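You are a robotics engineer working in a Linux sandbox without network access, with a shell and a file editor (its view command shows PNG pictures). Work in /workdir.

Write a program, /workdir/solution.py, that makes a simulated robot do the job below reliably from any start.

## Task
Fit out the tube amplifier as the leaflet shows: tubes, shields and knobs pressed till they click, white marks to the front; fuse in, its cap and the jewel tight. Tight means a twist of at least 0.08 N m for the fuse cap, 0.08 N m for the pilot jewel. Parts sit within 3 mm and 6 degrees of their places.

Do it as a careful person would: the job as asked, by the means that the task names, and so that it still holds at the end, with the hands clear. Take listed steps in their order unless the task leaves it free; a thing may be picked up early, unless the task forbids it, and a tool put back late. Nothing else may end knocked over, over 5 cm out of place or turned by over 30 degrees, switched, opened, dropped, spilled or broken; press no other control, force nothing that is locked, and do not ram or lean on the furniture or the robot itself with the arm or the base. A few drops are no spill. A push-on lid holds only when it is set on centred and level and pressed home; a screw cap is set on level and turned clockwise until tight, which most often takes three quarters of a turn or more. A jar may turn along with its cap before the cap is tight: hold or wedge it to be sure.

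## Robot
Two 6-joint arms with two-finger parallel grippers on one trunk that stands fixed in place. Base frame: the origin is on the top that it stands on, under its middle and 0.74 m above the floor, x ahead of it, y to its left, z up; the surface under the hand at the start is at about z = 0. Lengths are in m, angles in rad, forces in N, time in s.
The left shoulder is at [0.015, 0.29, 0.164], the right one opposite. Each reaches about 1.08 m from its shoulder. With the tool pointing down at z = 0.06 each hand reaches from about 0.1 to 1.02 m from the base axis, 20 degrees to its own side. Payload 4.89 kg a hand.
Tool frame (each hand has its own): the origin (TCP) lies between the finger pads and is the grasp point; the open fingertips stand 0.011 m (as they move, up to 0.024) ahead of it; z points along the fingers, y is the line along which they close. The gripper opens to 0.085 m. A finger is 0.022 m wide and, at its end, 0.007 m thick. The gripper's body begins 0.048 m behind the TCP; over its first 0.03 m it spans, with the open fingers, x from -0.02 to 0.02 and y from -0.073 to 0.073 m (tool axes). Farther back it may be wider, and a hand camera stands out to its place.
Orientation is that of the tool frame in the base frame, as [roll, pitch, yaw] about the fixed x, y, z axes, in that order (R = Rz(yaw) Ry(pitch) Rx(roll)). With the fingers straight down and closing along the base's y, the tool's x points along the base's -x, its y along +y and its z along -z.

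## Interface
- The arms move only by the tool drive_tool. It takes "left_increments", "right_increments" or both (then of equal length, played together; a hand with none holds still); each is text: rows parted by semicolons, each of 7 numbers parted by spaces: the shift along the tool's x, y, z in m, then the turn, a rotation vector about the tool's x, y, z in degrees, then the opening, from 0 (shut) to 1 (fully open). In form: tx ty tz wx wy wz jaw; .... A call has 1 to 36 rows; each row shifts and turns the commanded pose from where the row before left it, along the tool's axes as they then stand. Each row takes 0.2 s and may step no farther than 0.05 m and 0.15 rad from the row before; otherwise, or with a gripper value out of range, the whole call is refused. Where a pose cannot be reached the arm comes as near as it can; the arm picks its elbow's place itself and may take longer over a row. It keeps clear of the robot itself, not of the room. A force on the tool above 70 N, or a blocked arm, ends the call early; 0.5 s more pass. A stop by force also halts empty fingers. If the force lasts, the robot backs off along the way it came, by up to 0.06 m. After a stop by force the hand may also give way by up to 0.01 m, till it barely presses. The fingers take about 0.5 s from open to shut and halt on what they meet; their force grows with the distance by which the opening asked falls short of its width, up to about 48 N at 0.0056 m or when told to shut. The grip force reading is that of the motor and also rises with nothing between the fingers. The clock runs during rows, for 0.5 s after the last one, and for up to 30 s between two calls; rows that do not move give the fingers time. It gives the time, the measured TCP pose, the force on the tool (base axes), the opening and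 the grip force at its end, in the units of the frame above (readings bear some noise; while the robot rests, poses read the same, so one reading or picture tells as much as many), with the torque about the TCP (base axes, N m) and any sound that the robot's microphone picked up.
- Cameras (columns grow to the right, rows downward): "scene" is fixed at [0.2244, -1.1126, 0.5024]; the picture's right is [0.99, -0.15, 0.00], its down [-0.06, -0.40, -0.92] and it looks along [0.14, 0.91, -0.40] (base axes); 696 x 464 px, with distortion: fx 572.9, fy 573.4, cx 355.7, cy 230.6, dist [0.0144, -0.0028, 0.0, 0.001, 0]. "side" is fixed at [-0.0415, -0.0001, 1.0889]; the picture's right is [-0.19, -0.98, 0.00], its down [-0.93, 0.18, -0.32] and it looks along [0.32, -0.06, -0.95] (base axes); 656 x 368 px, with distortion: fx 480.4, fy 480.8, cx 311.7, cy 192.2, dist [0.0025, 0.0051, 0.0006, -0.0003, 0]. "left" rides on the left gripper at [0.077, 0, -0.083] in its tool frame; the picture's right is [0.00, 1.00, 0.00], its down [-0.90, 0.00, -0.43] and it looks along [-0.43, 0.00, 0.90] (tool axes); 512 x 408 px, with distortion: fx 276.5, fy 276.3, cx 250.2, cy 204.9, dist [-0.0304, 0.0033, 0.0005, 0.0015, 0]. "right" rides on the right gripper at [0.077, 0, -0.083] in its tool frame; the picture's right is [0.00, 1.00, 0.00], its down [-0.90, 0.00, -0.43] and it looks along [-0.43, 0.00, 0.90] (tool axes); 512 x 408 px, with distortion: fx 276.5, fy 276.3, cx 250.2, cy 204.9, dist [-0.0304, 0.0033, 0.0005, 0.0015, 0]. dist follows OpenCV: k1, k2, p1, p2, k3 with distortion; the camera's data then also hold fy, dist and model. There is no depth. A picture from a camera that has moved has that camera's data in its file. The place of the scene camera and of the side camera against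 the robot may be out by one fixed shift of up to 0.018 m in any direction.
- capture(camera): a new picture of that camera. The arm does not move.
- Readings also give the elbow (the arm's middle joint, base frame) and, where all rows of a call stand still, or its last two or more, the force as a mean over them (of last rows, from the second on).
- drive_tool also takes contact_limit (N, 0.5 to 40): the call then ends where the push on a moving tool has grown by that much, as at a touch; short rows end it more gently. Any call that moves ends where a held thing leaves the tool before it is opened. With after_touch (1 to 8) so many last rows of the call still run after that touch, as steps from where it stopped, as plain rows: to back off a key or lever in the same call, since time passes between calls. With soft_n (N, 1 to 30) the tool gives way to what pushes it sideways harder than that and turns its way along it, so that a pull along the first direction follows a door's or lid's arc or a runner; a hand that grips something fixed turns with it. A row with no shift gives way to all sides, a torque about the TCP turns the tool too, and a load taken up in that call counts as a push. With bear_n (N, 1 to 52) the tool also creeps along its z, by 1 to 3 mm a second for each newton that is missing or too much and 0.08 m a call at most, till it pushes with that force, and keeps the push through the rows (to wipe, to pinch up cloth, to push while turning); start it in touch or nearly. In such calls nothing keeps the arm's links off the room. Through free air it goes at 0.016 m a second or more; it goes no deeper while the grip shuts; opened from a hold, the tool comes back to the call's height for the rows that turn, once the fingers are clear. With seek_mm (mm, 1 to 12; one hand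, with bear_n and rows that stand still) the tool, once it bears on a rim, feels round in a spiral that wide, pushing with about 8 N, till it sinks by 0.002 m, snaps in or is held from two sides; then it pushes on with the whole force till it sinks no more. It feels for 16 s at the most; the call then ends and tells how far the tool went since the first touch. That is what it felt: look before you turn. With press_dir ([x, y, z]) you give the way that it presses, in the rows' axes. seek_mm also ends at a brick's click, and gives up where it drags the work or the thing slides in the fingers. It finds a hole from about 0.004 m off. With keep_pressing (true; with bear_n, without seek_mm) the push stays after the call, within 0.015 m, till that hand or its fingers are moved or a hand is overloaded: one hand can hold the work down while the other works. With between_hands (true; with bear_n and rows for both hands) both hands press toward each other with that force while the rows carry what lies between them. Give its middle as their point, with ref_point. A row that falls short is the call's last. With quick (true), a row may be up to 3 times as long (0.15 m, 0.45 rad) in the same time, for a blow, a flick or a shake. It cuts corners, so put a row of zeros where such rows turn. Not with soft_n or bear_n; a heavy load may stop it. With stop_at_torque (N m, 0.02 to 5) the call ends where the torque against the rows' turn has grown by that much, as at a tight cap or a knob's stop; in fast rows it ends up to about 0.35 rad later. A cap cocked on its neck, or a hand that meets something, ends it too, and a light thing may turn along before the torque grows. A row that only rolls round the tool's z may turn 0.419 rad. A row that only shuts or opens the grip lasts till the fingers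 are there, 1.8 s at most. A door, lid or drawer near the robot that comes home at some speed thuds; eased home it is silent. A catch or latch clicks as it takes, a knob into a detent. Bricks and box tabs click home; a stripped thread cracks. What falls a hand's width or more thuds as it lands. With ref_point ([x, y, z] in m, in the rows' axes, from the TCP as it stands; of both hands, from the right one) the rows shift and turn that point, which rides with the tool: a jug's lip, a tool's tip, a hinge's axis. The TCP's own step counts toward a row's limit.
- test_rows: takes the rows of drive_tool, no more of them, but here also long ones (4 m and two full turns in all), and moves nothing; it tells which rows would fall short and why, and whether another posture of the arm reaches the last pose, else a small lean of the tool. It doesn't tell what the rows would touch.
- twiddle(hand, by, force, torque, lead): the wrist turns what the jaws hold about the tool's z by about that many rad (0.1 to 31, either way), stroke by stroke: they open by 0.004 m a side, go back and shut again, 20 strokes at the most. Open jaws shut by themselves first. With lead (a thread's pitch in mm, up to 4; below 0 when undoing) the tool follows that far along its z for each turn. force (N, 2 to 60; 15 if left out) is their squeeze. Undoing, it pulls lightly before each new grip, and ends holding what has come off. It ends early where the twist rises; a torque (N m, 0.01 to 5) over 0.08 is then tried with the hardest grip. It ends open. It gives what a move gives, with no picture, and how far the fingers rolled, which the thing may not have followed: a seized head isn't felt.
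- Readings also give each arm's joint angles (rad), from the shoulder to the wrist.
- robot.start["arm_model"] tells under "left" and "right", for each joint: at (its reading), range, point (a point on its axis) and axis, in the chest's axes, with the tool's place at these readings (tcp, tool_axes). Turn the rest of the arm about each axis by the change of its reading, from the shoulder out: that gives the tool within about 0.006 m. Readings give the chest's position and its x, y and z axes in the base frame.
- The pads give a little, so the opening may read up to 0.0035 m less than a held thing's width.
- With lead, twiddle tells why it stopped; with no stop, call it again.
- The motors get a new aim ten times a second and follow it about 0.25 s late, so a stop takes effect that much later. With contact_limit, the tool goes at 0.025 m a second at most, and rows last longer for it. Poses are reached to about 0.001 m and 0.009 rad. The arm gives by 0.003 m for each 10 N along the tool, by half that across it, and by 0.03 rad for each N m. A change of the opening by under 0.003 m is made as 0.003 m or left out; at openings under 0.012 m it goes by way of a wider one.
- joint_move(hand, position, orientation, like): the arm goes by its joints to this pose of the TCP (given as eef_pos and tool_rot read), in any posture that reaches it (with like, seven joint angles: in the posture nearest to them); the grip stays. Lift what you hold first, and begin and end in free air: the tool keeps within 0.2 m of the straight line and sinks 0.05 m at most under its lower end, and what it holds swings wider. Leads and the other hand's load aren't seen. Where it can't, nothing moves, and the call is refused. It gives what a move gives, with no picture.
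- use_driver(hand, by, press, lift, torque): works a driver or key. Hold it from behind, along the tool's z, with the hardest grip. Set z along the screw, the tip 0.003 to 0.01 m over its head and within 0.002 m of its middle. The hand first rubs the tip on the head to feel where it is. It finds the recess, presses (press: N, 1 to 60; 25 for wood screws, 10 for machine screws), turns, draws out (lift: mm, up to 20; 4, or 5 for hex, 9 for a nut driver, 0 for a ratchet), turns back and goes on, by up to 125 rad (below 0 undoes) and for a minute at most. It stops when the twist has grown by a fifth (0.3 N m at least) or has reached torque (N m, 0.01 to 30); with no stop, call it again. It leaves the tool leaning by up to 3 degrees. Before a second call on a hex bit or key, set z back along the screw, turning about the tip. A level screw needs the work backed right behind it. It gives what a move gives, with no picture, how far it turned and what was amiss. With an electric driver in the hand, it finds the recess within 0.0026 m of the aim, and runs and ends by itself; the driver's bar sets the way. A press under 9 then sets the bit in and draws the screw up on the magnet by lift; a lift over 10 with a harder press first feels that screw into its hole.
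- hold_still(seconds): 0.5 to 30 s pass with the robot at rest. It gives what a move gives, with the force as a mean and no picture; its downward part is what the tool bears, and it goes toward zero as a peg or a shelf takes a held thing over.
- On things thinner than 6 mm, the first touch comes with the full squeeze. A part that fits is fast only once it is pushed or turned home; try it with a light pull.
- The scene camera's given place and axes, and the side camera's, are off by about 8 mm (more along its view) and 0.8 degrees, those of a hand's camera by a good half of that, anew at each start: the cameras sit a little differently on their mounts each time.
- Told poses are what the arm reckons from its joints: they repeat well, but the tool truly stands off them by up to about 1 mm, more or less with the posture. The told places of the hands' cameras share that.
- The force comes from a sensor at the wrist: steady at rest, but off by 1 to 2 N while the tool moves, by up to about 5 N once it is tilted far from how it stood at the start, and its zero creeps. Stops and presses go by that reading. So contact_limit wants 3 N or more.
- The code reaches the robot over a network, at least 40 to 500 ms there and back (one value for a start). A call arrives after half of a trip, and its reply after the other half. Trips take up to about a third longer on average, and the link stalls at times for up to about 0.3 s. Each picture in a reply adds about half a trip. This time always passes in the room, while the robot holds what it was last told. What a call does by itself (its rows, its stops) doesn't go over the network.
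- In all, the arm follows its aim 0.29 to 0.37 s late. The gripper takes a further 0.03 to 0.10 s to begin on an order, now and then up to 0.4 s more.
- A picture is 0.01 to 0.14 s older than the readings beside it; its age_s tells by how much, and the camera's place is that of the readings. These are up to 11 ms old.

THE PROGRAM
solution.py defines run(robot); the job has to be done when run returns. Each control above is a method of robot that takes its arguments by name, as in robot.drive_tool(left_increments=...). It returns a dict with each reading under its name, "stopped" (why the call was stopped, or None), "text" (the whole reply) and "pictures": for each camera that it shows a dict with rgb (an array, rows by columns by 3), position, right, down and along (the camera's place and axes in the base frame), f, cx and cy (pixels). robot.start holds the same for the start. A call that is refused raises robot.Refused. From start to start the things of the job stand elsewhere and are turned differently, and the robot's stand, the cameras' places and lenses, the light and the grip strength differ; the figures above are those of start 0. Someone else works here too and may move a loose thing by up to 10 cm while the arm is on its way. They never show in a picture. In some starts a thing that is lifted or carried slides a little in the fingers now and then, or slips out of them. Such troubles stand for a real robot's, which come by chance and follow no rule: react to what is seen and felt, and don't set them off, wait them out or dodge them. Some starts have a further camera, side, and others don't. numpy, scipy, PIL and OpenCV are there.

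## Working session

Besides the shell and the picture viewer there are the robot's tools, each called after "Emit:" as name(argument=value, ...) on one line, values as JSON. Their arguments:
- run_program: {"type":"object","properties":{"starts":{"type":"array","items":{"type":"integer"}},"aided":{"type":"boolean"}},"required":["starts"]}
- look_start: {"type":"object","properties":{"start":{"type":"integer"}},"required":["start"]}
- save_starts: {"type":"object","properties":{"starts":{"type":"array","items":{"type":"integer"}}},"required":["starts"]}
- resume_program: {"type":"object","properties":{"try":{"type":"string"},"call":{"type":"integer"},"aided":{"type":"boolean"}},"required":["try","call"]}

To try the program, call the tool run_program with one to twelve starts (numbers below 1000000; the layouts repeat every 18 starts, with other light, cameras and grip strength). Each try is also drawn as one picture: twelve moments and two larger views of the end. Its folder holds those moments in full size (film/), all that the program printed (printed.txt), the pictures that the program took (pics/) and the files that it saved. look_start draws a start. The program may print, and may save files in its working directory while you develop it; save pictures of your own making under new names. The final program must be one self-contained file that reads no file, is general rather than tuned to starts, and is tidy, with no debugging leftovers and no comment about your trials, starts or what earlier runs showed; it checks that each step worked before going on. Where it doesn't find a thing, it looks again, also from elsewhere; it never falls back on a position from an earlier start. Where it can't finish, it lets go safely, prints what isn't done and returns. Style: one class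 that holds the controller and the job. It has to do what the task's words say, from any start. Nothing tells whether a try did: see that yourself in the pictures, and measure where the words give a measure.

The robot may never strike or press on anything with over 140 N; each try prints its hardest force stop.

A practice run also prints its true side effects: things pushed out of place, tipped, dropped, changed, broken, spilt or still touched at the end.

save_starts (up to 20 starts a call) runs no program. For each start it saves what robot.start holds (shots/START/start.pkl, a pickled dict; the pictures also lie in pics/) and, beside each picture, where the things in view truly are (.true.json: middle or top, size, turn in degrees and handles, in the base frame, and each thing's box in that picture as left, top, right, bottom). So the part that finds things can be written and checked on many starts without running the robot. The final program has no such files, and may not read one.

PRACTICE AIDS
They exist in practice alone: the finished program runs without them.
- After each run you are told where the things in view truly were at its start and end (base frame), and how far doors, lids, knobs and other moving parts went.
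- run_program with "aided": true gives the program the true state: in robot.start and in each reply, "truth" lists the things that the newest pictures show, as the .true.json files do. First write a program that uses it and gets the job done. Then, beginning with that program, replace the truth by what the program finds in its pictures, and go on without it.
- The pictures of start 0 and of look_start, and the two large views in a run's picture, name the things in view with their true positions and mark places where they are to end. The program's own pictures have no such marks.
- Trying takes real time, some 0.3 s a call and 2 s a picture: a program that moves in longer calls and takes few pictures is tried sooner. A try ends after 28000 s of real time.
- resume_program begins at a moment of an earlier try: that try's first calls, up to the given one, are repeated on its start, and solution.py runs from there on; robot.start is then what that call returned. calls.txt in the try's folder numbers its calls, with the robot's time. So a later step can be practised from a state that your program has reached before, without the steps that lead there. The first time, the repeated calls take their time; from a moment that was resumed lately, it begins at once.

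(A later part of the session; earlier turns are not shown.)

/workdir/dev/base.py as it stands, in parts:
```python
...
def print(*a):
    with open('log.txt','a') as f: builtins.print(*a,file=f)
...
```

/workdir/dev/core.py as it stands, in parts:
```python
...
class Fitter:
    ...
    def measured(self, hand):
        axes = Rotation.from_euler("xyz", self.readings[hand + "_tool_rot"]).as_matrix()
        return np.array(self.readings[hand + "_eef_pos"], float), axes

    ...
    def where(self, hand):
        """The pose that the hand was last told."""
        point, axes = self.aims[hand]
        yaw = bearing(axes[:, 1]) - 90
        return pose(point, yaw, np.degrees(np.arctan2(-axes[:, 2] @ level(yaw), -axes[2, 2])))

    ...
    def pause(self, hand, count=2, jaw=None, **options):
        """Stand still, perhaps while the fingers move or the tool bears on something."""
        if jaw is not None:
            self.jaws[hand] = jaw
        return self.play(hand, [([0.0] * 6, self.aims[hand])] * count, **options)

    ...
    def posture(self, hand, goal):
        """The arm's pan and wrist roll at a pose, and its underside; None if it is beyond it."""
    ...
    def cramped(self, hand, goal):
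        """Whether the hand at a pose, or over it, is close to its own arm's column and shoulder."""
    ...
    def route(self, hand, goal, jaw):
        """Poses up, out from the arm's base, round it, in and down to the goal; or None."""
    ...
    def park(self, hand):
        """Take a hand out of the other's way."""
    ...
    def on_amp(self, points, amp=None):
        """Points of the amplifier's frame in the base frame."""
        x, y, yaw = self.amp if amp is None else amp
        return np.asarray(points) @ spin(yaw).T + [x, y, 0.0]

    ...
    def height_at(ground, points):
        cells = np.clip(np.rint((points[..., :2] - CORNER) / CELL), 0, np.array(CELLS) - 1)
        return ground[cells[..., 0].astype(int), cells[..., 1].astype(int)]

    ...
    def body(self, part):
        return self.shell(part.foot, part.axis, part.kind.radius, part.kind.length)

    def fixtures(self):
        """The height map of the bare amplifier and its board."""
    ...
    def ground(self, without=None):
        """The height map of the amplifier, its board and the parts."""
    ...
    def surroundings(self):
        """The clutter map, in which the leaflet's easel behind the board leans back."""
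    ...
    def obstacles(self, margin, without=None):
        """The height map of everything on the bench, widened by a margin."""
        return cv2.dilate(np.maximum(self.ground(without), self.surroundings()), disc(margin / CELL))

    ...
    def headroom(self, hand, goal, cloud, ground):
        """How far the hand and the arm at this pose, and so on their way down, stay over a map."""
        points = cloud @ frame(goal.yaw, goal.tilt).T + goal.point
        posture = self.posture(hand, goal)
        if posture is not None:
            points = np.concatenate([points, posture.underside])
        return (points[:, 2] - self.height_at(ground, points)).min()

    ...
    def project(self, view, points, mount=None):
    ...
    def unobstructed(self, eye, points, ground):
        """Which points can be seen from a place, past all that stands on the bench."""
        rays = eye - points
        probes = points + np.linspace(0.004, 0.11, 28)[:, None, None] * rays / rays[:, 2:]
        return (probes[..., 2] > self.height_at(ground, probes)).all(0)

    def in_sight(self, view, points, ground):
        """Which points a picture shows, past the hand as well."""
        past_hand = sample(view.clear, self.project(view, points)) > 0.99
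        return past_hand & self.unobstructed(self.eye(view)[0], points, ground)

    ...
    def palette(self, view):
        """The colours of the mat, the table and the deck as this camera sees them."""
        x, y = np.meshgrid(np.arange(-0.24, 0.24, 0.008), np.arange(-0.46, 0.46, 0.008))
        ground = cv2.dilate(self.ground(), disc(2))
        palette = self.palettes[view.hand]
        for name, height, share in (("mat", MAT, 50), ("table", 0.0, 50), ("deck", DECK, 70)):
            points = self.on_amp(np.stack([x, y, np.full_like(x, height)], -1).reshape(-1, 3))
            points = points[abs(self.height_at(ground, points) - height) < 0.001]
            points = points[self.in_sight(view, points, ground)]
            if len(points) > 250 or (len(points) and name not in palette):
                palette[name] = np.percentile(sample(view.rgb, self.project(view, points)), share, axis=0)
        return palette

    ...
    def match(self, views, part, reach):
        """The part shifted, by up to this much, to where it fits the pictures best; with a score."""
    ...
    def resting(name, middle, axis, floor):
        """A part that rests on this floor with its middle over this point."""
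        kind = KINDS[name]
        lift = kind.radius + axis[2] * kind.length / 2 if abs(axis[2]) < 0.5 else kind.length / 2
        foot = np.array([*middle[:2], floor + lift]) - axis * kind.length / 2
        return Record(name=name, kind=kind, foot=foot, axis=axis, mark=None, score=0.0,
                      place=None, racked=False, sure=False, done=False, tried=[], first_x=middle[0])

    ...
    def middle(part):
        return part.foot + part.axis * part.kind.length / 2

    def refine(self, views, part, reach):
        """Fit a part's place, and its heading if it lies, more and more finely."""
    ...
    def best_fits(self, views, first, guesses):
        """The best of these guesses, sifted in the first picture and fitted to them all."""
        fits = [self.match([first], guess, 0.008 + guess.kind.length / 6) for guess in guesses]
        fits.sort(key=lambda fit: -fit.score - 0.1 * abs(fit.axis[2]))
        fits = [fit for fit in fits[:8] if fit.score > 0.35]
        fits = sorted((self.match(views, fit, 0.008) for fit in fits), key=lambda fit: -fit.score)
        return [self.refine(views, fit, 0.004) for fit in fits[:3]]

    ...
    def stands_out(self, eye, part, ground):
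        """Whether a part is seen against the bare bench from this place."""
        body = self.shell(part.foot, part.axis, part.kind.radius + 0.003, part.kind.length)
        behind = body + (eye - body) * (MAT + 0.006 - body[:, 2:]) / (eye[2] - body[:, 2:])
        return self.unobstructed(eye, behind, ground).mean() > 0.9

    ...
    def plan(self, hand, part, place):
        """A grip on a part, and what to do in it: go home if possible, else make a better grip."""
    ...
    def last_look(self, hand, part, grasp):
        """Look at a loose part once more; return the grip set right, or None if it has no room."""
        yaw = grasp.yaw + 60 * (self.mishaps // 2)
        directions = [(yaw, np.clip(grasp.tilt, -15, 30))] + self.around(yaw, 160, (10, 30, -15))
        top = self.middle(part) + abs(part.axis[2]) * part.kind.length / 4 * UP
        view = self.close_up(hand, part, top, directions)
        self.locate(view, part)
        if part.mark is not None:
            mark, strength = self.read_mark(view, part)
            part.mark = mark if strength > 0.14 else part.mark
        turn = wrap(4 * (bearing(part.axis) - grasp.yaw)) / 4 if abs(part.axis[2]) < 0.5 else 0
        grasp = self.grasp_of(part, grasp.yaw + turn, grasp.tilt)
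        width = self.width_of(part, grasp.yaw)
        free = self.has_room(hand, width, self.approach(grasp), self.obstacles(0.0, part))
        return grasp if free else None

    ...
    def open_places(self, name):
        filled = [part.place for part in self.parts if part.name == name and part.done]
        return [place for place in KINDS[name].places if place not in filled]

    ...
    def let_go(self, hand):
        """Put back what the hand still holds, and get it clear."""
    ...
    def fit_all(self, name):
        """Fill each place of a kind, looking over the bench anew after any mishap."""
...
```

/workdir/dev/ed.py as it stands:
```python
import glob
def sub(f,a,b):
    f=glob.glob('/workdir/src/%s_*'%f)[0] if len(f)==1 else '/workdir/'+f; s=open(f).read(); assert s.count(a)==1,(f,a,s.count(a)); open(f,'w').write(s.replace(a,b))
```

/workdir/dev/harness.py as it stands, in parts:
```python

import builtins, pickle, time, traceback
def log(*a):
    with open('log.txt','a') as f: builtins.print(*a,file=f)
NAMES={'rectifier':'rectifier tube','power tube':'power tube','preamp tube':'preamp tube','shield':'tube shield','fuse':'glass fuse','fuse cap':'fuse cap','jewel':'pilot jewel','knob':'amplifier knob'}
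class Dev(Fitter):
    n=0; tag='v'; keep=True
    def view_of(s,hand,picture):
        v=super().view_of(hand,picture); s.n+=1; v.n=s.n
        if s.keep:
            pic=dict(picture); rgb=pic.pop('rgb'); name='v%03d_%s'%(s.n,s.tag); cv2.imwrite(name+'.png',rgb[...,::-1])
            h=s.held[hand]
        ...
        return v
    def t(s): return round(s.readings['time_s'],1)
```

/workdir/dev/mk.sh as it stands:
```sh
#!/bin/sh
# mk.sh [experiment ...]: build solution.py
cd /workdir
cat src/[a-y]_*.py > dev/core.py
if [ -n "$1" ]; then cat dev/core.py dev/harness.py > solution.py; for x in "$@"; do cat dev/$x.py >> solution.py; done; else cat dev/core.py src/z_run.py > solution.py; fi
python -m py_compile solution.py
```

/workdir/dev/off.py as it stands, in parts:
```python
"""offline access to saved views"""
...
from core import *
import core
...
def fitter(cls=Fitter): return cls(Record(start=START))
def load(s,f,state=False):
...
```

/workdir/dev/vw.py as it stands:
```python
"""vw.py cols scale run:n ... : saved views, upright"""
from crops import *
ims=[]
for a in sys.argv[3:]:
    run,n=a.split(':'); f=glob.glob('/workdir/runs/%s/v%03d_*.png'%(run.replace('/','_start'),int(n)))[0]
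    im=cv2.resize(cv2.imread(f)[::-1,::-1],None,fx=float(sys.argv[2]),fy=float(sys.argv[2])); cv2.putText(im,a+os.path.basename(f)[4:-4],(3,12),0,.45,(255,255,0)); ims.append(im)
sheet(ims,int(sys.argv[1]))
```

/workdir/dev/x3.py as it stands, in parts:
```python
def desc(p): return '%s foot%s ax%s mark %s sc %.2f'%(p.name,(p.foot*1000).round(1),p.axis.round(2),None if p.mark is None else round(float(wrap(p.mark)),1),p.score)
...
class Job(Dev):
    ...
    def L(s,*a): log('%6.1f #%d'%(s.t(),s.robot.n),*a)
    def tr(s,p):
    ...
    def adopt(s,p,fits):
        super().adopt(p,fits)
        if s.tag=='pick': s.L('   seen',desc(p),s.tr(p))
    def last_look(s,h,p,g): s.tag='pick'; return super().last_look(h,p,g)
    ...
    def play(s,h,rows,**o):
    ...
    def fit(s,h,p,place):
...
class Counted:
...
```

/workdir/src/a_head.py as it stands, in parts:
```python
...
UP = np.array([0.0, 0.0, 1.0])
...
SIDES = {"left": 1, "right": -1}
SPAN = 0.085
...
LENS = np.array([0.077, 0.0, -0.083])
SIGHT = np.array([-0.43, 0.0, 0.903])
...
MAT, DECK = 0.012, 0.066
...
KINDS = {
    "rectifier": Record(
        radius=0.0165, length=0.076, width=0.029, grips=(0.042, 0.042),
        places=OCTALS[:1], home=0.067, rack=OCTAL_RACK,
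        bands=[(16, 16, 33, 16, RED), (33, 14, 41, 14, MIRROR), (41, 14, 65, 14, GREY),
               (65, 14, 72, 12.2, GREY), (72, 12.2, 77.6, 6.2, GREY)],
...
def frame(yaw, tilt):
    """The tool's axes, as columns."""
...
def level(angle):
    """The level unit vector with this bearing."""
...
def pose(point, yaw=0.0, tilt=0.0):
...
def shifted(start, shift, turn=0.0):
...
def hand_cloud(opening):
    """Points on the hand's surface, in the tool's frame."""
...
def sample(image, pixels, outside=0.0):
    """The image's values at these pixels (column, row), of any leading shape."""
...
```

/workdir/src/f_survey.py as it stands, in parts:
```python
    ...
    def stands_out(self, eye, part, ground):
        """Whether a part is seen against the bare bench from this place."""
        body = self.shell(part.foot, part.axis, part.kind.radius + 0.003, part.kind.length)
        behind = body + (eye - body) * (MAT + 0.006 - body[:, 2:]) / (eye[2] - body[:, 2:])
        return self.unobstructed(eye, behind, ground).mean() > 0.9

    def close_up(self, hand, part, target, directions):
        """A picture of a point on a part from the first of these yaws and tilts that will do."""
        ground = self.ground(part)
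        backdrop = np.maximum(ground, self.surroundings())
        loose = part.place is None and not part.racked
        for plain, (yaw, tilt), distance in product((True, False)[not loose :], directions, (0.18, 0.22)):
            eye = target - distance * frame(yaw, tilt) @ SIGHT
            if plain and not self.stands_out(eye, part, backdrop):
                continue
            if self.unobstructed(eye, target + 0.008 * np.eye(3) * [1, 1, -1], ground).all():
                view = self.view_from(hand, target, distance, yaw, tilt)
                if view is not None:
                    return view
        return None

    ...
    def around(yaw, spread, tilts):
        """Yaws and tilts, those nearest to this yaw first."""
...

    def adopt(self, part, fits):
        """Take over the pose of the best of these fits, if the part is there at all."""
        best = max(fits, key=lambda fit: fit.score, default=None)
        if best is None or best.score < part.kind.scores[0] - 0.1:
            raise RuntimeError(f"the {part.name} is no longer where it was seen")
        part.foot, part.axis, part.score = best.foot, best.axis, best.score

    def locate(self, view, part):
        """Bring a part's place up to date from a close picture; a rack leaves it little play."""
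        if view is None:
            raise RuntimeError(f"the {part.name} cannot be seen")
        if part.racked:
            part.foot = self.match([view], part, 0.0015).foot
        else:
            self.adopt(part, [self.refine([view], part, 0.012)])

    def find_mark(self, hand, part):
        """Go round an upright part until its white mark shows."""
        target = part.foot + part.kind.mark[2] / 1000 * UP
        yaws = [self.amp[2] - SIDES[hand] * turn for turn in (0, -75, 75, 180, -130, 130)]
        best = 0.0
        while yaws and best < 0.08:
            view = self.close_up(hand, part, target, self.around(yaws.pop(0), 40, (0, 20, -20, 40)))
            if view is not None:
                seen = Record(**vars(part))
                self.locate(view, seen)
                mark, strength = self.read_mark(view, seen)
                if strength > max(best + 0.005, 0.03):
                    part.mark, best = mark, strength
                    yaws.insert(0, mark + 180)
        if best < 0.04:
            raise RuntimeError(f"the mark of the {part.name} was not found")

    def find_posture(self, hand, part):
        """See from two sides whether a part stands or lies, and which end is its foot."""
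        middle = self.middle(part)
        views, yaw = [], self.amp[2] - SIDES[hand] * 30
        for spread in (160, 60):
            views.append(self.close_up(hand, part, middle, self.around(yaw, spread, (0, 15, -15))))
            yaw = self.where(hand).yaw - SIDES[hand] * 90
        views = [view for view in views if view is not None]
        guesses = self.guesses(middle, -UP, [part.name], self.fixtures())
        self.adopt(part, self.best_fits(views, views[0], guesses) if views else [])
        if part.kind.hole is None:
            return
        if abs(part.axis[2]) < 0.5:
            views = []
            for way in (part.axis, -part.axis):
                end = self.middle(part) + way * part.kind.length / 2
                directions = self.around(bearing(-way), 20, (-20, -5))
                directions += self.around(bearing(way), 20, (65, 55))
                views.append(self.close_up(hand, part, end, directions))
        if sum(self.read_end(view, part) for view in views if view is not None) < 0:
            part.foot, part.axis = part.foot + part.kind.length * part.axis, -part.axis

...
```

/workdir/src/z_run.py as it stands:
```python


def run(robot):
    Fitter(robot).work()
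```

```bash
cd /workdir/dev; for r in 92 96 98 99 101 102 105 107; do echo "== $r"; grep -E "TROUBLE" -B3 ../runs/035_start$r/log.txt | cut -c1-150 | head -$([ $r = 92 ] && echo 16 || echo 9); done; grep -h VERDICT ../runs/035*/log.txt | cut -c1-150
```

```text
== 92
 405.4 #292  examined shield foot[ 358.5 -274.5   12. ] ax[0. 0. 1.] mark None sc 0.89 | truth d[-0.5  0.5 -0.5] mark -180 T0
 405.4 #294  plan shield (-0.002, 0.0) [ 358.5 -274.5   67.7] y45 t0 home cpu 0.4 calls 2
 411.2 #298    seen shield foot[ 358.5 -274.5   12. ] ax[0. 0. 1.] mark None sc 0.91 | truth d[-0.5  0.5 -0.5] mark -180 T0
 424.4 #306 TROUBLE RuntimeError('the fingers missed the shield') ["    r=super().pick(h,p,g); s.L(' picked',r,'open',s.opening(h),'foot',(s.held[h].f
--
1084.5 #686 DONE jewel
1084.5 #686 FIT knob foot[ 186.6 -350.9   12. ] ax[0. 0. 1.] mark None sc 0.75 (-0.06, 0.093)
1088.9 #690  examined knob foot[ 186.6 -350.9   12. ] ax[0. 0. 1.] mark None sc 0.75 | truth d[-1.4 -0.9 -0.5] mark 160 T0
1088.9 #690 TROUBLE RuntimeError('the knob is no longer where it was seen') ['    ~~~~~~~~~~^^^^^^^^^^^^^^^^^^^^^^^^^^^^^^^^^^^^^^^^^^', '    super().
--
1390.5 #909 DONE knob
1390.5 #909 FIT knob foot[ 187.  -350.9   12. ] ax[0. 0. 1.] mark None sc 0.77 (-0.06, 0.093)
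1394.0 #912  examined knob foot[ 187.  -350.9   12. ] ax[0. 0. 1.] mark None sc 0.77 | truth d[-1.  -0.9 -0.5] mark 160 T0
1394.0 #912 TROUBLE RuntimeError('the knob is no longer where it was seen') ['    ~~~~~~~~~~^^^^^^^^^^^^^^^^^^^^^^^^^^^^^^^^^^^^^^^^^^', '    super().
--
       knob foot[ 187.4 -350.6   12. ] ax[0. 0. 1.] mark None sc 0.77
== 96
 384.9 #270  examined shield foot[ 358.2 -174.3   12. ] ax[0. 0. 1.] mark None sc 0.89 | truth d[-0.8  0.7 -0.5] mark -180 T0
 384.9 #272  plan shield (-0.002, 0.0) [ 358.2 -174.3   67.7] y45 t0 home cpu 0.4 calls 2
 398.1 #275    seen shield foot[ 358.6 -174.7   12. ] ax[0. 0. 1.] mark None sc 0.86 | truth d[-0.4  0.3 -0.5] mark -180 T0
 412.3 #283 TROUBLE RuntimeError('the fingers missed the shield') ["    r=super().pick(h,p,g); s.L(' picked',r,'open',s.opening(h),'foot',(s.held[h].f
== 98
1162.7 #746    mark v74 exam -109.8/0.46 | truth d[-0.4  0.5 -0.5] mark -110 T0
1162.7 #746  examined knob foot[ 298.2 -349.5   12. ] ax[0. 0. 1.] mark -109.8 sc 0.79 | truth d[-0.8  0.5 -0.5] mark -110 T0
1162.7 #748  plan knob (-0.06, -0.031) [ 298.2 -349.5   41.3] y70 t0 home cpu 0.4 calls 2
1168.1 #751 TROUBLE RuntimeError('the knob is no longer where it was seen') ['    ~~~~~~~~~~^^^^^^^^^^^^^^^^^^^^^^^^^^^^^^^^^^^^^^^^^^', '    super().
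== 99
1281.5 #843  plan knob (-0.06, -0.031) [ 248.6 -297.7   43.3] y73 t15 upright cpu 2.2 calls 24
1291.2 #846    seen knob foot[ 248.8 -300.6   12. ] ax[0. 0. 1.] mark -107.2 sc 0.89 | truth d[-0.2 -0.6 -0.5] mark -110 T0
1291.2 #846    mark v86 pick -107.4/0.50 | truth d[-0.2 -0.6 -0.5] mark -110 T0
1305.1 #854 TROUBLE RuntimeError('the fingers missed the knob') ["    r=super().pick(h,p,g); s.L(' picked',r,'open',s.opening(h),'foot',(s.held[h].foo
== 101
 616.5 #403  examined fuse cap foot[ 452.2 -338.    12. ] ax[0. 0. 1.] mark None sc 0.75 | truth d[-0.8 -0.  -0.5] mark 10 T0
 616.5 #405  plan fuse cap (-0.008, 0.132) [ 452.2 -338.    44.3] y0 t0 home cpu 0.4 calls 2
 622.8 #408    seen fuse cap foot[ 452.6 -338.4   12. ] ax[0. 0. 1.] mark None sc 0.74 | truth d[-0.4 -0.4 -0.5] mark 10 T0
 637.1 #416 TROUBLE RuntimeError('the fingers missed the fuse cap') ["    r=super().pick(h,p,g); s.L(' picked',r,'open',s.opening(h),'foot',(s.held[h]
== 102
 549.7 #350    end v50 0.28 cos -0.71
 549.7 #350  examined shield foot[ 497.1 -173.5   27. ] ax[0.24 0.97 0.  ] mark None sc 0.80 | truth d[1.7 0.2 0. ] mark -106 T90
 549.7 #352  plan shield (-0.002, 0.056) [ 500.7 -146.1   37.2] y-14 t-20 lying cpu 0.8 calls 2
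 555.4 #355 TROUBLE RuntimeError('the shield is no longer where it was seen') ['    ~~~~~~~~~~^^^^^^^^^^^^^^^^^^^^^^^^^^^^^^^^^^^^^^^^^^', '    super(
--
 597.2 #378    end v58 0.26 cos -0.71
 597.2 #378  examined shield foot[ 495.7 -173.1   27. ] ax[0.28 0.96 0.  ] mark None sc 0.79 | truth d[1.3 0.3 0. ] mark -106 T90
 597.2 #380  plan shield (-0.002, 0.056) [ 500.3 -145.8   37.2] y-16 t-20 lying cpu 0.9 calls 2
 603.0 #383 TROUBLE RuntimeError('the shield is no longer where it was seen') ['    ~~~~~~~~~~^^^^^^^^^^^^^^^^^^^^^^^^^^^^^^^^^^^^^^^^^^', '    super(
== 105
 594.5 #391  set down [ 456.9 -311.7   45. ] y-30 t-45
 594.5 #393    !! heard: thud
 596.7 #393     {} [ 431.9 -174.9  142.3] y-78.9 F [-1.1  2.5 -0.6] Tz -0.03 e held thing left the tool; the commanded pose is now the measured one CL
 596.7 #393 TROUBLE RuntimeError('a move was stopped: stopped in row 5 (right hand): the held thing left the tool; the commanded pose is now the measu
== 107
 352.6 #250 FIT shield foot[ 341.6 -274.8   12. ] ax[0. 0. 1.] mark None sc 0.92 (-0.002, -0.056)
 352.6 #250  examined shield foot[ 341.6 -274.8   12. ] ax[0. 0. 1.] mark None sc 0.92 | truth d[-1.4  0.2 -0.5] mark -180 T0
 352.6 #252  plan shield (-0.002, -0.056) [ 341.6 -274.8   67.7] y0 t0 home cpu 0.3 calls 2
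 363.4 #255 TROUBLE RuntimeError('the shield is no longer where it was seen') ['    ~~~~~~~~~~^^^^^^^^^^^^^^^^^^^^^^^^^^^^^^^^^^^^^^^^^^', '    super(
1335.1 #914 VERDICT amp [np.float64(0.31), np.float64(0.052), 0] -89.8 
1485.7 #931 VERDICT amp [np.float64(0.3105), np.float64(-0.0014), 0] -90.2 
1571.1 #985 VERDICT amp [np.float64(0.3605), np.float64(0.1006), 0] -89.9 
1583.8 #1001 VERDICT amp [np.float64(0.3108), np.float64(-0.1029), 0] -90.0 
1382.3 #925 VERDICT amp [np.float64(0.3097), np.float64(-0.0011), 0] -89.6 rect:[ 2. -0.  0.]/0/T0 prea:[2. 0. 0.]/0/T0 shie:[2. 0. 0.]/0/T0 fuse:[2. 
1517.4 #948 VERDICT amp [np.float64(0.3586), np.float64(0.1017), 0] -89.5 rect:[ 2. -1.  0.]/-1/T0 prea:[ 2. -1.  0.]/0/T0 shie:[ 2. -1.  0.]/0/T0 fus
1340.0 #830 VERDICT amp [np.float64(0.3605), np.float64(-0.0508), 0] -90.0 powe:[ 1. -0.  0.]/4/T0
1766.4 #1109 VERDICT amp [np.float64(0.3114), np.float64(-0.0006), 0] -89.8 
1623.9 #1057 VERDICT amp [np.float64(0.3098), np.float64(-0.0493), 0] -89.8 fuse:[ 2. -1.  0.]/0/T0 fuse:[ 2. -1.  0.]/0/T0 knob:?
1555.2 #988 VERDICT amp [np.float64(0.3097), np.float64(0.0506), 0] -90.0 
1444.9 #965 VERDICT amp [np.float64(0.3605), np.float64(-0.048), 0] -90.1 
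1469.0 #972 VERDICT amp [np.float64(0.3108), np.float64(-0.0006), 0] -89.7 
```

```bash
cd /workdir/dev; for r in 92:shield 96:shield 99:knob 101:fuse 98:knob 107:shield; do echo "== $r"; grep -E "TROUBLE" -A9 ../runs/035_start${r%:*}/log.txt | head -10 | grep "^      ${r#*:}\| ${r#*:}.* foot" | grep -v "FIT\|exam\|seen" | cut -c1-60; done; for r in 92 102; do ls ../runs/035_start$r/v*png | sed 's/.*\/v//;s/.png//' | tr '\n' ' ' | cut -c380-1100; echo; done
```

```text
== 92:shield
       shield foot[ 361.9 -374.2   12. ] ax[0. 0. 1.] mark N
       shield foot[ 441.  -314.9   27. ] ax[-0.24  0.97  0. 
== 96:shield
       shield foot[ 423.8 -175.1   12. ] ax[0. 0. 1.] mark N
       shield foot[ 383.5 -158.8   12. ] ax[0. 0. 1.] mark N
       shield foot[ 283.5 -191.6   27. ] ax[1. 0. 0.] mark N
== 99:knob
       knob foot[ 267.7 -220.8   12. ] ax[0. 0. 1.] mark Non
       knob foot[ 309.4 -300.9   12. ] ax[0. 0. 1.] mark Non
== 101:fuse
       fuse cap foot[ 388.6 -268.8   12. ] ax[0. 0. 1.] mark
== 98:knob
       knob foot[ 359.4 -348.6   12. ] ax[0. 0. 1.] mark Non
       knob foot[ 235.1 -310.1   12. ] ax[0. 0. 1.] mark Non
== 107:shield
       shield foot[ 473.9 -275.7   12. ] ax[0. 0. 1.] mark N
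       shield foot[ 414.7 -328.2   12. ] ax[0. 0. 1.] mark N
       shield foot[ 407.8 -275.1   12. ] ax[0. 0. 1.] mark N
7_exam 048_exam 049_exam 050_exam 051_pick 052_exam 053_exam 054_exam 055_exam 056_pick 057_exam 058_exam 059_pick 060_insert 061_pick 062_insert 063_pick 064_insert 065_exam 066_exam 067_pick 068_insert 069_exam 070_exam 071_pick 072_insert 073_exam 074_survey 075_survey 076_survey 077_exam 078_pick 079_exam 080_exam 081_exam 082_pick 083_insert 084_align 085_align 086_align 087_exam 088_pick 089_exam 090_exam 091_exam 092_pick 093_insert 094_align 095_align 096_exam 097_pick 098_insert 099_align 100_align 101_align 102_exam 103_survey 104_survey 105_survey 106_exam 107_survey 108_survey 109_survey 110_survey 111_survey 112_survey 113_survey 114_survey 115_survey 116_survey 117_survey 118_survey 119_survey 120_

_exam 048_exam 049_exam 050_exam 051_pick 052_survey 053_survey 054_survey 055_exam 056_exam 057_exam 058_exam 059_pick 060_survey 061_survey 062_survey 063_exam 064_exam 065_exam 066_exam 067_pick 068_exam 069_exam 070_exam 071_exam 072_pick 073_exam 074_exam 075_pick 076_insert 077_pick 078_insert 079_exam 080_exam 081_pick 082_insert 083_exam 084_exam 085_pick 086_exam 087_exam 088_pick 089_insert 090_exam 091_pick 092_insert 093_align 094_align 095_align 096_exam 097_pick 098_insert 099_align 100_align 101_exam 102_pick 103_insert 104_align 105_align 106_align 107_align 108_exam 109_pick 110_insert 111_align 112_align 
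```

```bash
cd /workdir/dev; rm -f /tmp/m.png; python vw.py 3 0.8 035/92:73 035/92:102 035/92:106 035/102:51 035/102:59 035/102:67
```

```text
(no output)
```

View /tmp/m.png

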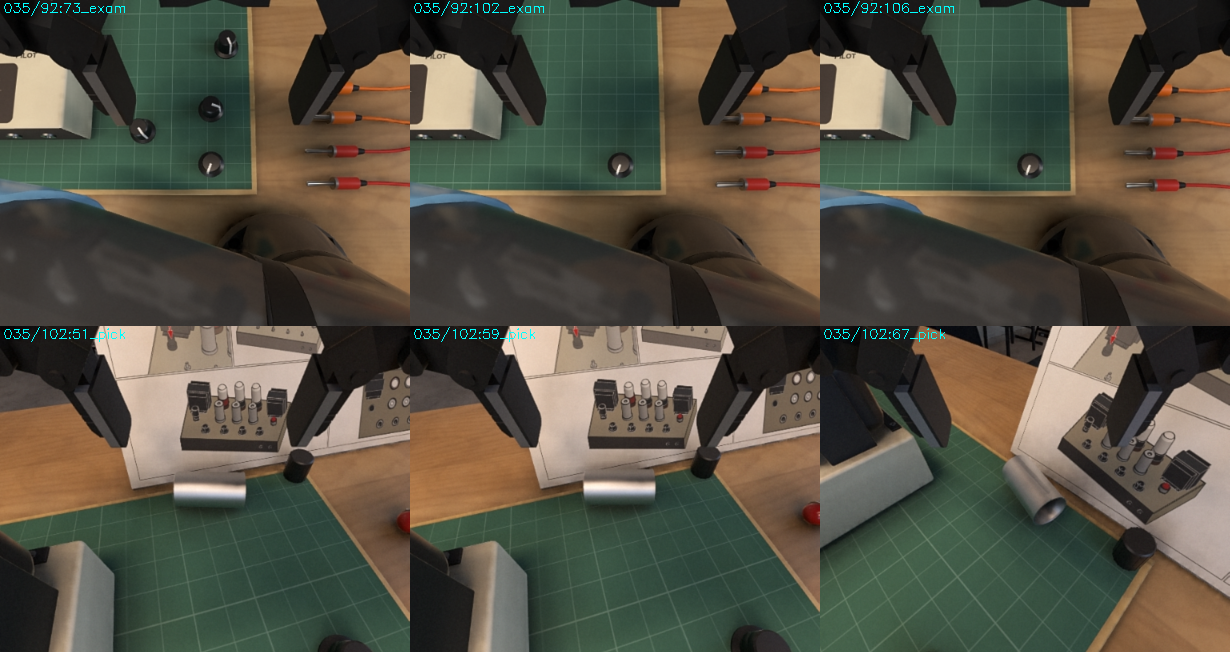

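```bash
cd /workdir/dev; cat > a.py <<'E'
from off import *
np.set_printoptions(suppress=True,precision=3,linewidth=200)
s=fitter(); f=sorted(glob.glob('../runs/035_start92/state0686.pkl'))[0]; vars(s).update(pickle.load(open(f,'rb'))); print(s.palettes['right'])
v=load(s,'../runs/035_start92/v073_exam.png'); k=[p for p in s.parts if p.name=='knob' and p.foot[0]<.19][0]
print(s.refine([v],k,.012).score,s.palettes['right'])
s=fitter(); f=sorted(glob.glob('../runs/035_start102/state*.pkl')); 
for g in f:
    st=pickle.load(open(g,'rb'))
    if int(g[-8:-4])<350: S=st
vars(s).update(S); k=[p for p in s.parts if p.name=='shield' and p.place is None][0]
bd=np.maximum(s.ground(k),s.surroundings()); top=s.middle(k)
for yaw in range(-174,180,40):
    out=[]
    for tilt in (-15,10,30):
      for d in (.18,.22):
        eye=top-d*frame(yaw,tilt)@SIGHT; goal=pose(top-frame(yaw,tilt)@(LENS+d*SIGHT),yaw,tilt)
        out.append('%d%d%4d'%(s.stands_out(eye,k,bd),not s.cramped('right',goal),1000*s.headroom('right',goal,hand_cloud(SPAN),s.obstacles(.01))))
    print(yaw,out)
print([ (x,round(float(s.height_at(bd,np.array([x,-.147,0]))),3)) for x in np.arange(.49,.6,.01).round(2).tolist()])
E
python a.py
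```

```text
{'mat': array([58.965, 87.619, 69.749], dtype=float32), 'table': array([131.386,  99.76 ,  70.585], dtype=float32), 'deck': array([189.231, 169.42 , 141.236], dtype=float32)}
0.34205761551856995 {'mat': array([59.263, 85.34 , 68.131], dtype=float32), 'table': array([69.378, 58.375, 50.379], dtype=float32), 'deck': array([189.231, 169.42 , 141.236], dtype=float32)}
-174 ['10 -70', '10 -81', '10  53', '10  89', '11  57', '11 100']
-134 ['11   9', '11   1', '11  64', '11  87', '11  44', '11  83']
-94 ['11  20', '11  30', '11  29', '11  66', '11  21', '11  61']
-54 ['11  30', '11  60', '11  16', '11  70', '11 -37', '11   0']
-14 ['11  78', '11  36', '11  51', '11 108', '11 -78', '11 -44']
26 ['11  53', '11 108', '11  45', '11  89', '11 -66', '11 -30']
66 ['11  44', '11  83', '11  16', '11  62', '11 -27', '11   8']
106 ['11   9', '11  24', '11  34', '11  68', '11  14', '11  46']
146 ['11 -40', '11 -47', '11  54', '11  90', '11  14', '11  52']
[(0.49, 0.012), (0.5, 0.012), (0.51, 0.012), (0.52, 0.012), (0.53, 0.0), (0.54, 0.0), (0.55, 0.035), (0.56, 0.054), (0.57, 0.073), (0.58, 0.092), (0.59, 0.111)]
```

```bash
cd /workdir/dev; cat > a.py <<'E'
from off import *
np.set_printoptions(suppress=True,precision=0,linewidth=200)
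for run in ('035_start92','035_start102','035_start107'):
  for hand in SIDES:
    P={k:[] for k in('mat','table','deck')}
    for f in sorted(glob.glob('../runs/%s/v*png'%run))[1::2]:
        s=fitter(); v=load(s,f,True)
        if v.hand!=hand or s.amp is None: continue
        s.palettes[hand]={k:None for k in P}; p=s.palette(v)
        for k in P:
            if p[k] is not None: P[k].append(p[k])
    print(run,hand,*[(k,len(x),np.percentile(np.mean(x,1),[0,10,50,90,100]).round().astype(int).tolist()) for k,x in P.items() if x])
E
python a.py
```

```text
035_start92 left ('mat', 8, [60, 60, 64, 68, 68]) ('table', 15, [52, 77, 84, 102, 103]) ('deck', 6, [130, 137, 147, 166, 168])
035_start92 right ('mat', 49, [54, 65, 72, 80, 89]) ('table', 52, [59, 93, 107, 132, 154]) ('deck', 17, [128, 135, 156, 169, 174])
035_start102 left ('mat', 8, [53, 53, 66, 76, 80]) ('table', 16, [81, 88, 103, 113, 114]) ('deck', 8, [131, 136, 157, 169, 170])
035_start102 right ('mat', 36, [64, 70, 76, 83, 86]) ('table', 36, [98, 102, 119, 143, 148]) ('deck', 15, [121, 134, 167, 184, 188])
035_start107 left ('mat', 8, [82, 82, 87, 91, 94]) ('table', 14, [100, 108, 118, 139, 141]) ('deck', 5, [194, 198, 209, 213, 214])
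035_start107 right ('mat', 23, [50, 52, 60, 68, 72]) ('table', 22, [75, 87, 95, 120, 127]) ('deck', 9, [109, 115, 136, 152, 155])
```

```bash
cd /workdir/dev; cat > p.py <<'E'
from ed import sub
sub('e','''            points = points[self.in_sight(view, points, ground)]
            if len(points) > 250 or (len(points) and name not in palette):
                palette[name] = np.percentile(sample(view.rgb, self.project(view, points)), share, axis=0)
''','''            colours = sample(view.rgb, self.project(view, points))[self.in_sight(view, points, ground)]
            if name in palette:
                colours = colours[np.log(colours / palette[name] + 0.01).std(1) < 0.1]
            if len(colours) > (250 if name in palette else 0):
                palette[name] = np.percentile(colours, share, axis=0)
''')
sub('f','''        behind = body + (eye - body) * (MAT + 0.006 - body[:, 2:]) / (eye[2] - body[:, 2:])
        return self.unobstructed(eye, behind, ground).mean() > 0.9
''','''        behind = body - (eye - body) * body[:, 2:] / (eye[2] - body[:, 2:])
        return self.unobstructed(eye, behind, np.where(ground > MAT + 0.001, ground, 0)).mean() > 0.9
''')
sub('f','backdrop = np.maximum(ground, self.surroundings())','backdrop = self.obstacles(0.004, part)')
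sub('f','''    def adopt(self, part, fits):
        """Take over the pose of the best of these fits, if the part is there at all."""
        best = max(fits, key=lambda fit: fit.score, default=None)
        if best is None or best.score < part.kind.scores[0] - 0.1:
            raise RuntimeError(f"the {part.name} is no longer where it was seen")
        part.foot, part.axis, part.score = best.foot, best.axis, best.score

    def locate(self, view, part):
        """Bring a part's place up to date from a close picture; a rack leaves it little play."""
        if view is None:
            raise RuntimeError(f"the {part.name} cannot be seen")
        if part.racked:
            part.foot = self.match([view], part, 0.0015).foot
        else:
            self.adopt(part, [self.refine([view], part, 0.012)])
''','''    def adopt(self, part, fits):
        """Take over the pose of the best of these fits; return False if the part is not there."""
        best = max(fits, key=lambda fit: fit.score, default=None)
        if best is None or best.score < part.kind.scores[0] - 0.1:
            return False
        part.foot, part.axis, part.score = best.foot, best.axis, best.score
        return True

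    def locate(self, hand, part, target, directions):
        """Bring a part's place up to date from a close picture, and return that if there is one."""
        for _ in range(3):
            view = self.close_up(hand, part, target, directions)
            if view is None:
                return None
            if part.racked:
                part.foot = self.match([view], part, 0.0015).foot
            if part.racked or self.adopt(part, [self.refine([view], part, 0.012)]):
                return view
            directions = self.around(self.where(hand).yaw + 120, 80, (10, 30, -15))
        raise RuntimeError(f"the {part.name} is no longer where it was seen")
''')
sub('f','''            view = self.close_up(hand, part, target, self.around(yaws.pop(0), 40, (0, 20, -20, 40)))
            if view is not None:
                seen = Record(**vars(part))
                self.locate(view, seen)
                mark''','''            seen = Record(**vars(part))
            view = self.locate(hand, seen, target, self.around(yaws.pop(0), 40, (0, 20, -20, 40)))
            if view is not None:
                mark''')
sub('f','''        self.adopt(part, self.best_fits(views, views[0], guesses) if views else [])
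''','''        if not views or not self.adopt(part, self.best_fits(views, views[0], guesses)):
            raise RuntimeError(f"the {part.name} is no longer where it was seen")
''')
sub('h','''        yaw = grasp.yaw + 60 * (self.mishaps // 2)
        directions = [(yaw, np.clip(grasp.tilt, -15, 30))] + self.around(yaw, 160, (10, 30, -15))
''','''        directions = [(grasp.yaw, np.clip(grasp.tilt, -15, 30))]
        directions += self.around(grasp.yaw, 160, (10, 30, -15))
''')
sub('h','''        view = self.close_up(hand, part, top, directions)
        self.locate(view, part)
''','''        view = self.locate(hand, part, top, directions)
        if view is None:
            raise RuntimeError(f"the {part.name} cannot be seen")
''')
sub('dev/x3.py','''        super().adopt(p,fits)
        if s.tag=='pick': s.L('   seen',desc(p),s.tr(p))''','''        r=super().adopt(p,fits)
        if s.tag=='pick' or not r: s.L('   seen' if r else '   NOT SEEN v%d %.2f'%(s.n,max([f.score for f in fits],default=0)),desc(p),s.tr(p))
        return r''')
E
python p.py; grep -n "seen = Record" -B4 -A8 ../src/f_survey.py; grep -n "power tube" -A12 ../runs/035_start107/log.txt | grep -v "^--" | sed -n 1,200p | grep "mark\|bear\|DONE\|FIT\|feel\|torque" | cut -c1-170 | head -40
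```

```text
116-        target = part.foot + part.kind.mark[2] / 1000 * UP
117-        yaws = [self.amp[2] - SIDES[hand] * turn for turn in (0, -75, 75, 180, -130, 130)]
118-        best = 0.0
119-        while yaws and best < 0.08:
120:            seen = Record(**vars(part))
121-            view = self.locate(hand, seen, target, self.around(yaws.pop(0), 40, (0, 20, -20, 40)))
122-            if view is not None:
123-                mark, strength = self.read_mark(view, seen)
124-                if strength > max(best + 0.005, 0.03):
125-                    part.mark, best = mark, strength
126-                    yaws.insert(0, mark + 180)
127-        if best < 0.04:
128-            raise RuntimeError(f"the mark of the {part.name} was not found")
4:       power tube foot[440.3 255.7  14.5] ax[0. 0. 1.] mark None sc 1.00
5-       preamp tube foot[374.6 185.2  12. ] ax[0. 0. 1.] mark None sc 0.97
6:       power tube foot[374.1 255.8  14.5] ax[0. 0. 1.] mark None sc 0.96
7-       preamp tube foot[309.6 185.4  12. ] ax[0. 0. 1.] mark None sc 0.94
8-       rectifier foot[309.1 256.   14.5] ax[0. 0. 1.] mark None sc 0.70
9-  37.2 #26 FIT rectifier foot[309.1 256.   14.5] ax[0. 0. 1.] mark None sc 0.70 (0.056, 0.056)
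10-  41.6 #29    mark v9 exam 0.0/0.00 | truth d[-0.9  1.   0.5] mark -130 T0
11-  46.1 #32    mark v10 exam -130.5/0.15 | truth d[-0.7  1.6  0.5] mark -130 T0
12-  46.1 #32  examined rectifier foot[309.1 256.   14.5] ax[0. 0. 1.] mark -130.5 sc 0.70 | truth d[-0.9  1.   0.5] mark -130 T0
14-  49.5 #37    mark v11 pick -129.6/0.19 | truth d[-0.4  1.6  0.5] mark -130 T0
17-  66.2 #48    mark v12 insert 179.5/0.17 
18-  71.0 #50    feel True [ 1.7 -0.6  4.8] F [0.2 0.  0.5]
25:  93.0 #68 FIT power tube foot[374.1 255.8  14.5] ax[0. 0. 1.] mark None sc 0.96 (0.056, 0.0)
26-  96.7 #71    mark v15 exam -155.6/0.16 | truth d[-2.4  1.3  0.5] mark -155 T0
27:  96.7 #71  examined power tube foot[374.1 255.8  14.5] ax[0. 0. 1.] mark -155.6 sc 0.96 | truth d[-0.9  0.8  0.5] mark -155 T0
29- 100.1 #76    mark v16 pick -154.7/0.18 | truth d[-1.2  1.4  0.5] mark -155 T0
32- 116.2 #87    mark v17 insert -179.1/0.15 
33- 121.0 #89    feel True [-0.1  0.4  4.7] F [ 0.6 -0.7  0.7]
34- 127.8 #95    mark v18 align -179.6/0.19 | truth d[-0.9  0.4 -1. ] mark -180 T0
35- 134.2 #100    feel True [ 0.1 -0.2  4.5] F [-0.2 -0.1  1.2]
36- 136.2 #101     {'bear_n': 15} [416.  -50.6 184.5] y0.1 F [-1.4  0.4 15.1] Tz 0.01  
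37- 138.2 #102     {'bear_n': 25} [415.7 -50.5 183.5] y0.1 F [-3.4  1.1 26.5] Tz 0.03  CLICK
38- 143.4 #107    mark v19 align 179.6/0.20 | truth d[-0.7  0.6  0. ] mark -180 T0
39: 143.4 #107 DONE power tube
40: 143.4 #107 FIT power tube foot[440.3 255.7  14.5] ax[0. 0. 1.] mark None sc 1.00 (0.056, -0.056)
41- 147.3 #110    mark v20 exam -169.0/0.01 | truth d[-0.9  1.3  0.5] mark 120 T0
42- 151.1 #113    mark v21 exam -90.5/0.01 | truth d[-0.4  0.1  0.5] mark 120 T0
43- 156.7 #116    mark v22 exam 119.4/0.20 | truth d[-0.6  1.9  0.5] mark 120 T0
44: 156.7 #116  examined power tube foot[440.3 255.7  14.5] ax[0. 0. 1.] mark 119.4 sc 1.00 | truth d[0.3 0.7 0.5] mark 120 T0
46- 160.0 #121    mark v23 pick 61.0/0.01 | truth d[0.  2.2 0.5] mark 120 T0
49- 176.6 #132    mark v24 insert 176.4/0.13 
50- 180.5 #134    feel True [ 0.2  0.2 16.2] F [0.1 0.  0.7]
51- 184.8 #135     {'bear_n': 8, 'seek_mm': 4} [ 414.6 -104.7  150.2] y-41.3 F [-0.9 -0.2  0.7] Tz -0.03  or is held from two sides; the commanded pose is now the measure
52- 192.0 #141    mark v25 align -175.7/0.17 | truth d[-1.   0.4  0. ] mark -176 T0
53: 192.0 #141 DONE power tube
54- 192.0 #141 FIT preamp tube foot[309.6 185.4  12. ] ax[0. 0. 1.] mark None sc 0.94 (-0.002, 0.056)
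55- 192.0 #141  examined preamp tube foot[309.6 185.4  12. ] ax[0. 0. 1.] mark None sc 0.94 | truth d[-0.4  0.4  0. ] mark -180 T0
59- 216.4 #159    feel True [ 0.5 -0.2  4.9] F [ 0.2 -0.3  1.6]
60- 225.0 #166    feel True [-0.  -0.   5.1] F [-0.1  0.   1.1]
61- 226.9 #167     {'bear_n': 15} [357.9   5.7 150. ] y-0.3 F [-0.4  0.6 14.6] Tz -0.01  
```

```bash
cd /workdir/dev; sh mk.sh x3; cat > mc.py <<'E'
"""mc.py N: plan for parts that were moved at random"""
from crops import *
import time
from multiprocessing import Pool
F=[f for f in sorted(glob.glob('../runs/035*/state*.pkl')+glob.glob('../runs/032*/state*.pkl'))]
def gap(s,h,g):
    p=s.posture(h,g)
    if p is None: return 0
    sp=np.linspace(p.spine[:-1],p.spine[1:],16).reshape(-1,1,3); c=hand_cloud(.03)[::9]@frame(g.yaw,g.tilt).T+g.point
    return np.linalg.norm(c-sp,axis=-1).min()
def setup(seed):
    rng=np.random.default_rng(seed)
    while True:
        f=F[rng.integers(len(F))]; s=fitter(); vars(s).update(pickle.load(open(f,'rb'))); s.held={h:None for h in SIDES}
        for k in s.parts: k.kind=KINDS[k.name]
        name=next((n for n in KINDS if s.open_places(n)),None)
        if name in('shield','fuse cap','jewel','knob') and any(p.name==name and p.place is None for p in s.parts): break
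    k=rng.choice([p for p in s.parts if p.name==name and p.place is None]); ob=s.obstacles(0.,k); ob2=s.obstacles(k.kind.radius+.006,k); fx=s.fixtures()
    for _ in range(200):
        m=s.middle(k)+rng.uniform(.03,.1)*level(rng.uniform(0,360)); ax=k.axis if abs(k.axis[2])>.5 else level(rng.uniform(0,360))
        if len(sys.argv)>2: ax=level(rng.uniform(0,360))*(.98 if name=='knob' else 1)-.19*UP*(name=='knob')
        n=s.resting(name,m,ax,float(s.height_at(fx,m))); ends=np.array([n.foot,n.foot+ax*k.kind.length])
        if (s.height_at(ob2,ends)<=MAT+.001).all() and np.ptp(s.height_at(fx,s.body(n)))<.001 and m[0]>.15 and s.height_at(fx,m)<=MAT+.001: break
    else: return None
    if name=='knob' and ax[2]>.5: n.mark=rng.uniform(-180,180)
    s.parts=[p for p in s.parts if p is not k]+[n]
    s.can_go=lambda h,p: s.route(h,p[0],SPAN) is not None and all(gap(s,h,g)>.085 for g in p+[shifted(p[0],.05*UP)])
    return s,n,f
def one(seed):
    r=setup(seed)
    if r is None: return 'skip'
    s,n,f=r; t=time.process_time()
    try: g,aim=s.plan('right',n,s.open_places(n.name)[0]); r=aim
    except RuntimeError: r='FAIL %d %s %s rel%s ax%s'%(seed,f[8:],n.name,((s.middle(n)-s.on_amp([0,0,0]))*1000).round().astype(int),n.axis.round(1))+' abs%s %.0fs'%(s.middle(n)[:2].round(3),time.process_time()-t)
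    return r if 'FAIL' in r else n.name+' '+r+(' slow' if time.process_time()-t>8 else '')
if __name__=='__main__':
    import collections
    R=Pool(2).map(one,range(int(sys.argv[1])))
    print(collections.Counter(r for r in R if 'FAIL' not in r)); print(*[r for r in R if 'FAIL' in r],sep='\n')
E
time python mc.py 240
```

```text
Counter({'shield home': 57, 'knob home': 51, 'knob upright': 31, 'shield lying': 30, 'shield upright': 22, 'fuse cap home': 12, 'jewel home': 10, 'fuse cap upright': 8, 'jewel lying': 7, 'jewel upright': 4, 'fuse cap lying': 1})
FAIL 73 035_start100/state0270.pkl shield rel[  11 -203   40] ax[0. 0. 1.] abs[ 0.321 -0.153] 1s
FAIL 88 035_start105/state0272.pkl shield rel[ -58 -222   27] ax[ 0. -1.  0.] abs[ 0.301 -0.122] 0s
FAIL 98 035_start98/state0484.pkl jewel rel[ 124 -370   10] ax[-0.3  1.   0. ] abs[ 0.484 -0.419] 0s
FAIL 122 035_start92/state1001.pkl knob rel[-113 -365   10] ax[0. 0. 1.] abs[ 0.197 -0.414] 1s
FAIL 125 032_start88/state0283.pkl shield rel[  17 -199   40] ax[0. 0. 1.] abs[ 0.376 -0.149] 1s
FAIL 169 035_start96/state0568.pkl jewel rel[  16 -362   11] ax[-0. -0. -1.] abs[ 0.325 -0.313] 2s
FAIL 196 032_start78/state0282.pkl shield rel[ -56 -231   27] ax[0. 1. 0.] abs[ 0.254 -0.182] 0s
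real	1m4.945s
user	2m3.277s
sys	0m3.112s
```

```bash
cd /workdir/dev; time python mc.py 240 lying
```

```text
Counter({'shield lying': 75, 'knob lying': 54, 'shield upright': 34, 'knob upright': 24, 'fuse cap upright': 13, 'jewel upright': 10, 'jewel lying': 10, 'fuse cap lying': 7})
FAIL 27 032_start79/state0477.pkl jewel rel[  66 -366   10] ax[-0.8  0.6  0. ] abs[ 0.375 -0.366] 0s
FAIL 36 032_start86/state0280.pkl shield rel[  72 -230   27] ax[0.3 0.9 0. ] abs[ 0.382 -0.23 ] 0s
FAIL 61 032_start86/state0255.pkl shield rel[  99 -293   27] ax[-0.1 -1.   0. ] abs[ 0.409 -0.293] 0s
FAIL 68 035_start101/state0395.pkl fuse cap rel[ 117 -368   10] ax[-0.9 -0.4  0. ] abs[ 0.427 -0.369] 0s
FAIL 76 035_start91/state0763.pkl knob rel[ -75 -377   12] ax[ 0.9  0.5 -0.2] abs[ 0.235 -0.377] 1s
FAIL 87 032_start72/state0329.pkl shield rel[ -48 -221   27] ax[-0.2 -1.   0. ] abs[ 0.312 -0.322] 0s
FAIL 89 035_start92/state0909.pkl knob rel[-133 -385   12] ax[ 1.   0.1 -0.2] abs[ 0.177 -0.434] 0s
FAIL 98 035_start98/state0484.pkl jewel rel[ 124 -370   10] ax[0.9 0.5 0. ] abs[ 0.484 -0.419] 0s
FAIL 108 035_start92/state0852.pkl knob rel[ -85 -209   24] ax[-0.6  0.8 -0.2] abs[ 0.225 -0.259] 1s
FAIL 120 035_start92/state0785.pkl knob rel[-122 -379   12] ax[ 1.   0.2 -0.2] abs[ 0.188 -0.429] 1s
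FAIL 136 035_start99/state0500.pkl jewel rel[  91 -373   10] ax[-0.7  0.7  0. ] abs[ 0.401 -0.373] 0s
FAIL 199 032_start86/state0280.pkl shield rel[  52 -201   27] ax[-1.  -0.3  0. ] abs[ 0.362 -0.201] 0s
FAIL 217 035_start92/state0909.pkl knob rel[-132 -382   12] ax[-0.5 -0.8 -0.2] abs[ 0.177 -0.431] 1s
real	1m18.195s
user	2m24.995s
sys	0m2.890s
```

```bash
cd /workdir/dev; cat x4.py; cat > x7.py <<'E'

DROP=('fuse cap','jewel','knob')
class Drop(Job):
    drops=0; armed=False
    def pick(s,h,p,g):
        r=super().pick(h,p,g); s.armed=p.name in DROP and s.mishaps<(4 if p.name=='knob' else 1) and s.rng.random()<(.6 if p.name=='knob' else 1); return r
    def move(s,h,poses,step=.04):
        if s.armed and s.held[h] is not None and len(poses)>4:
            s.armed=False; k=int(s.rng.integers(1,max(2,int(len(poses)*.7))))
            super().move(h,poses[:k],step); j=s.jaws[h]; at=s.measured(h)[0]; s.pause(h,2,jaw=s.held[h].width+.012); s.pause(h,2,jaw=0.)
            s.L('!! dropped',s.held[h].part.name,'at',at.round(3)); raise RuntimeError('it was dropped')
        return super().move(h,poses,step)
    def survey(s,h,**k):
        super().survey(h,**k)
        T=[t for t in s.readings.get('truth') or [] if t['name'] in [NAMES[n] for n in DROP] and (t['tilt']>5 or t['centre'][2]>.03)]
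        log('       truth',[(t['name'][-5:],t['centre'],t['tilt']) for t in T])
    def work(s):
        for name in DROP:
            try: s.fit_all(name)
            except RuntimeError as e: s.L('TROUBLE GAVE UP',name,e); s.let_go('right')
        s.park('right')
def run(robot):
    s=Drop(Counted(robot)); s.rng=np.random.default_rng(int(abs(robot.start['left_eef_pos'][1])*1e4))
    try: s.work()
    except Exception: log(traceback.format_exc()); raise
    s.L('END')
E
sh mk.sh x3 x7
```

```text
# run only some kinds
ONLY=('fuse','fuse cap','jewel','knob')
_fit_all=Job.fit_all
Job.fit_all=lambda s,name: _fit_all(s,name) if name in ONLY else None
```

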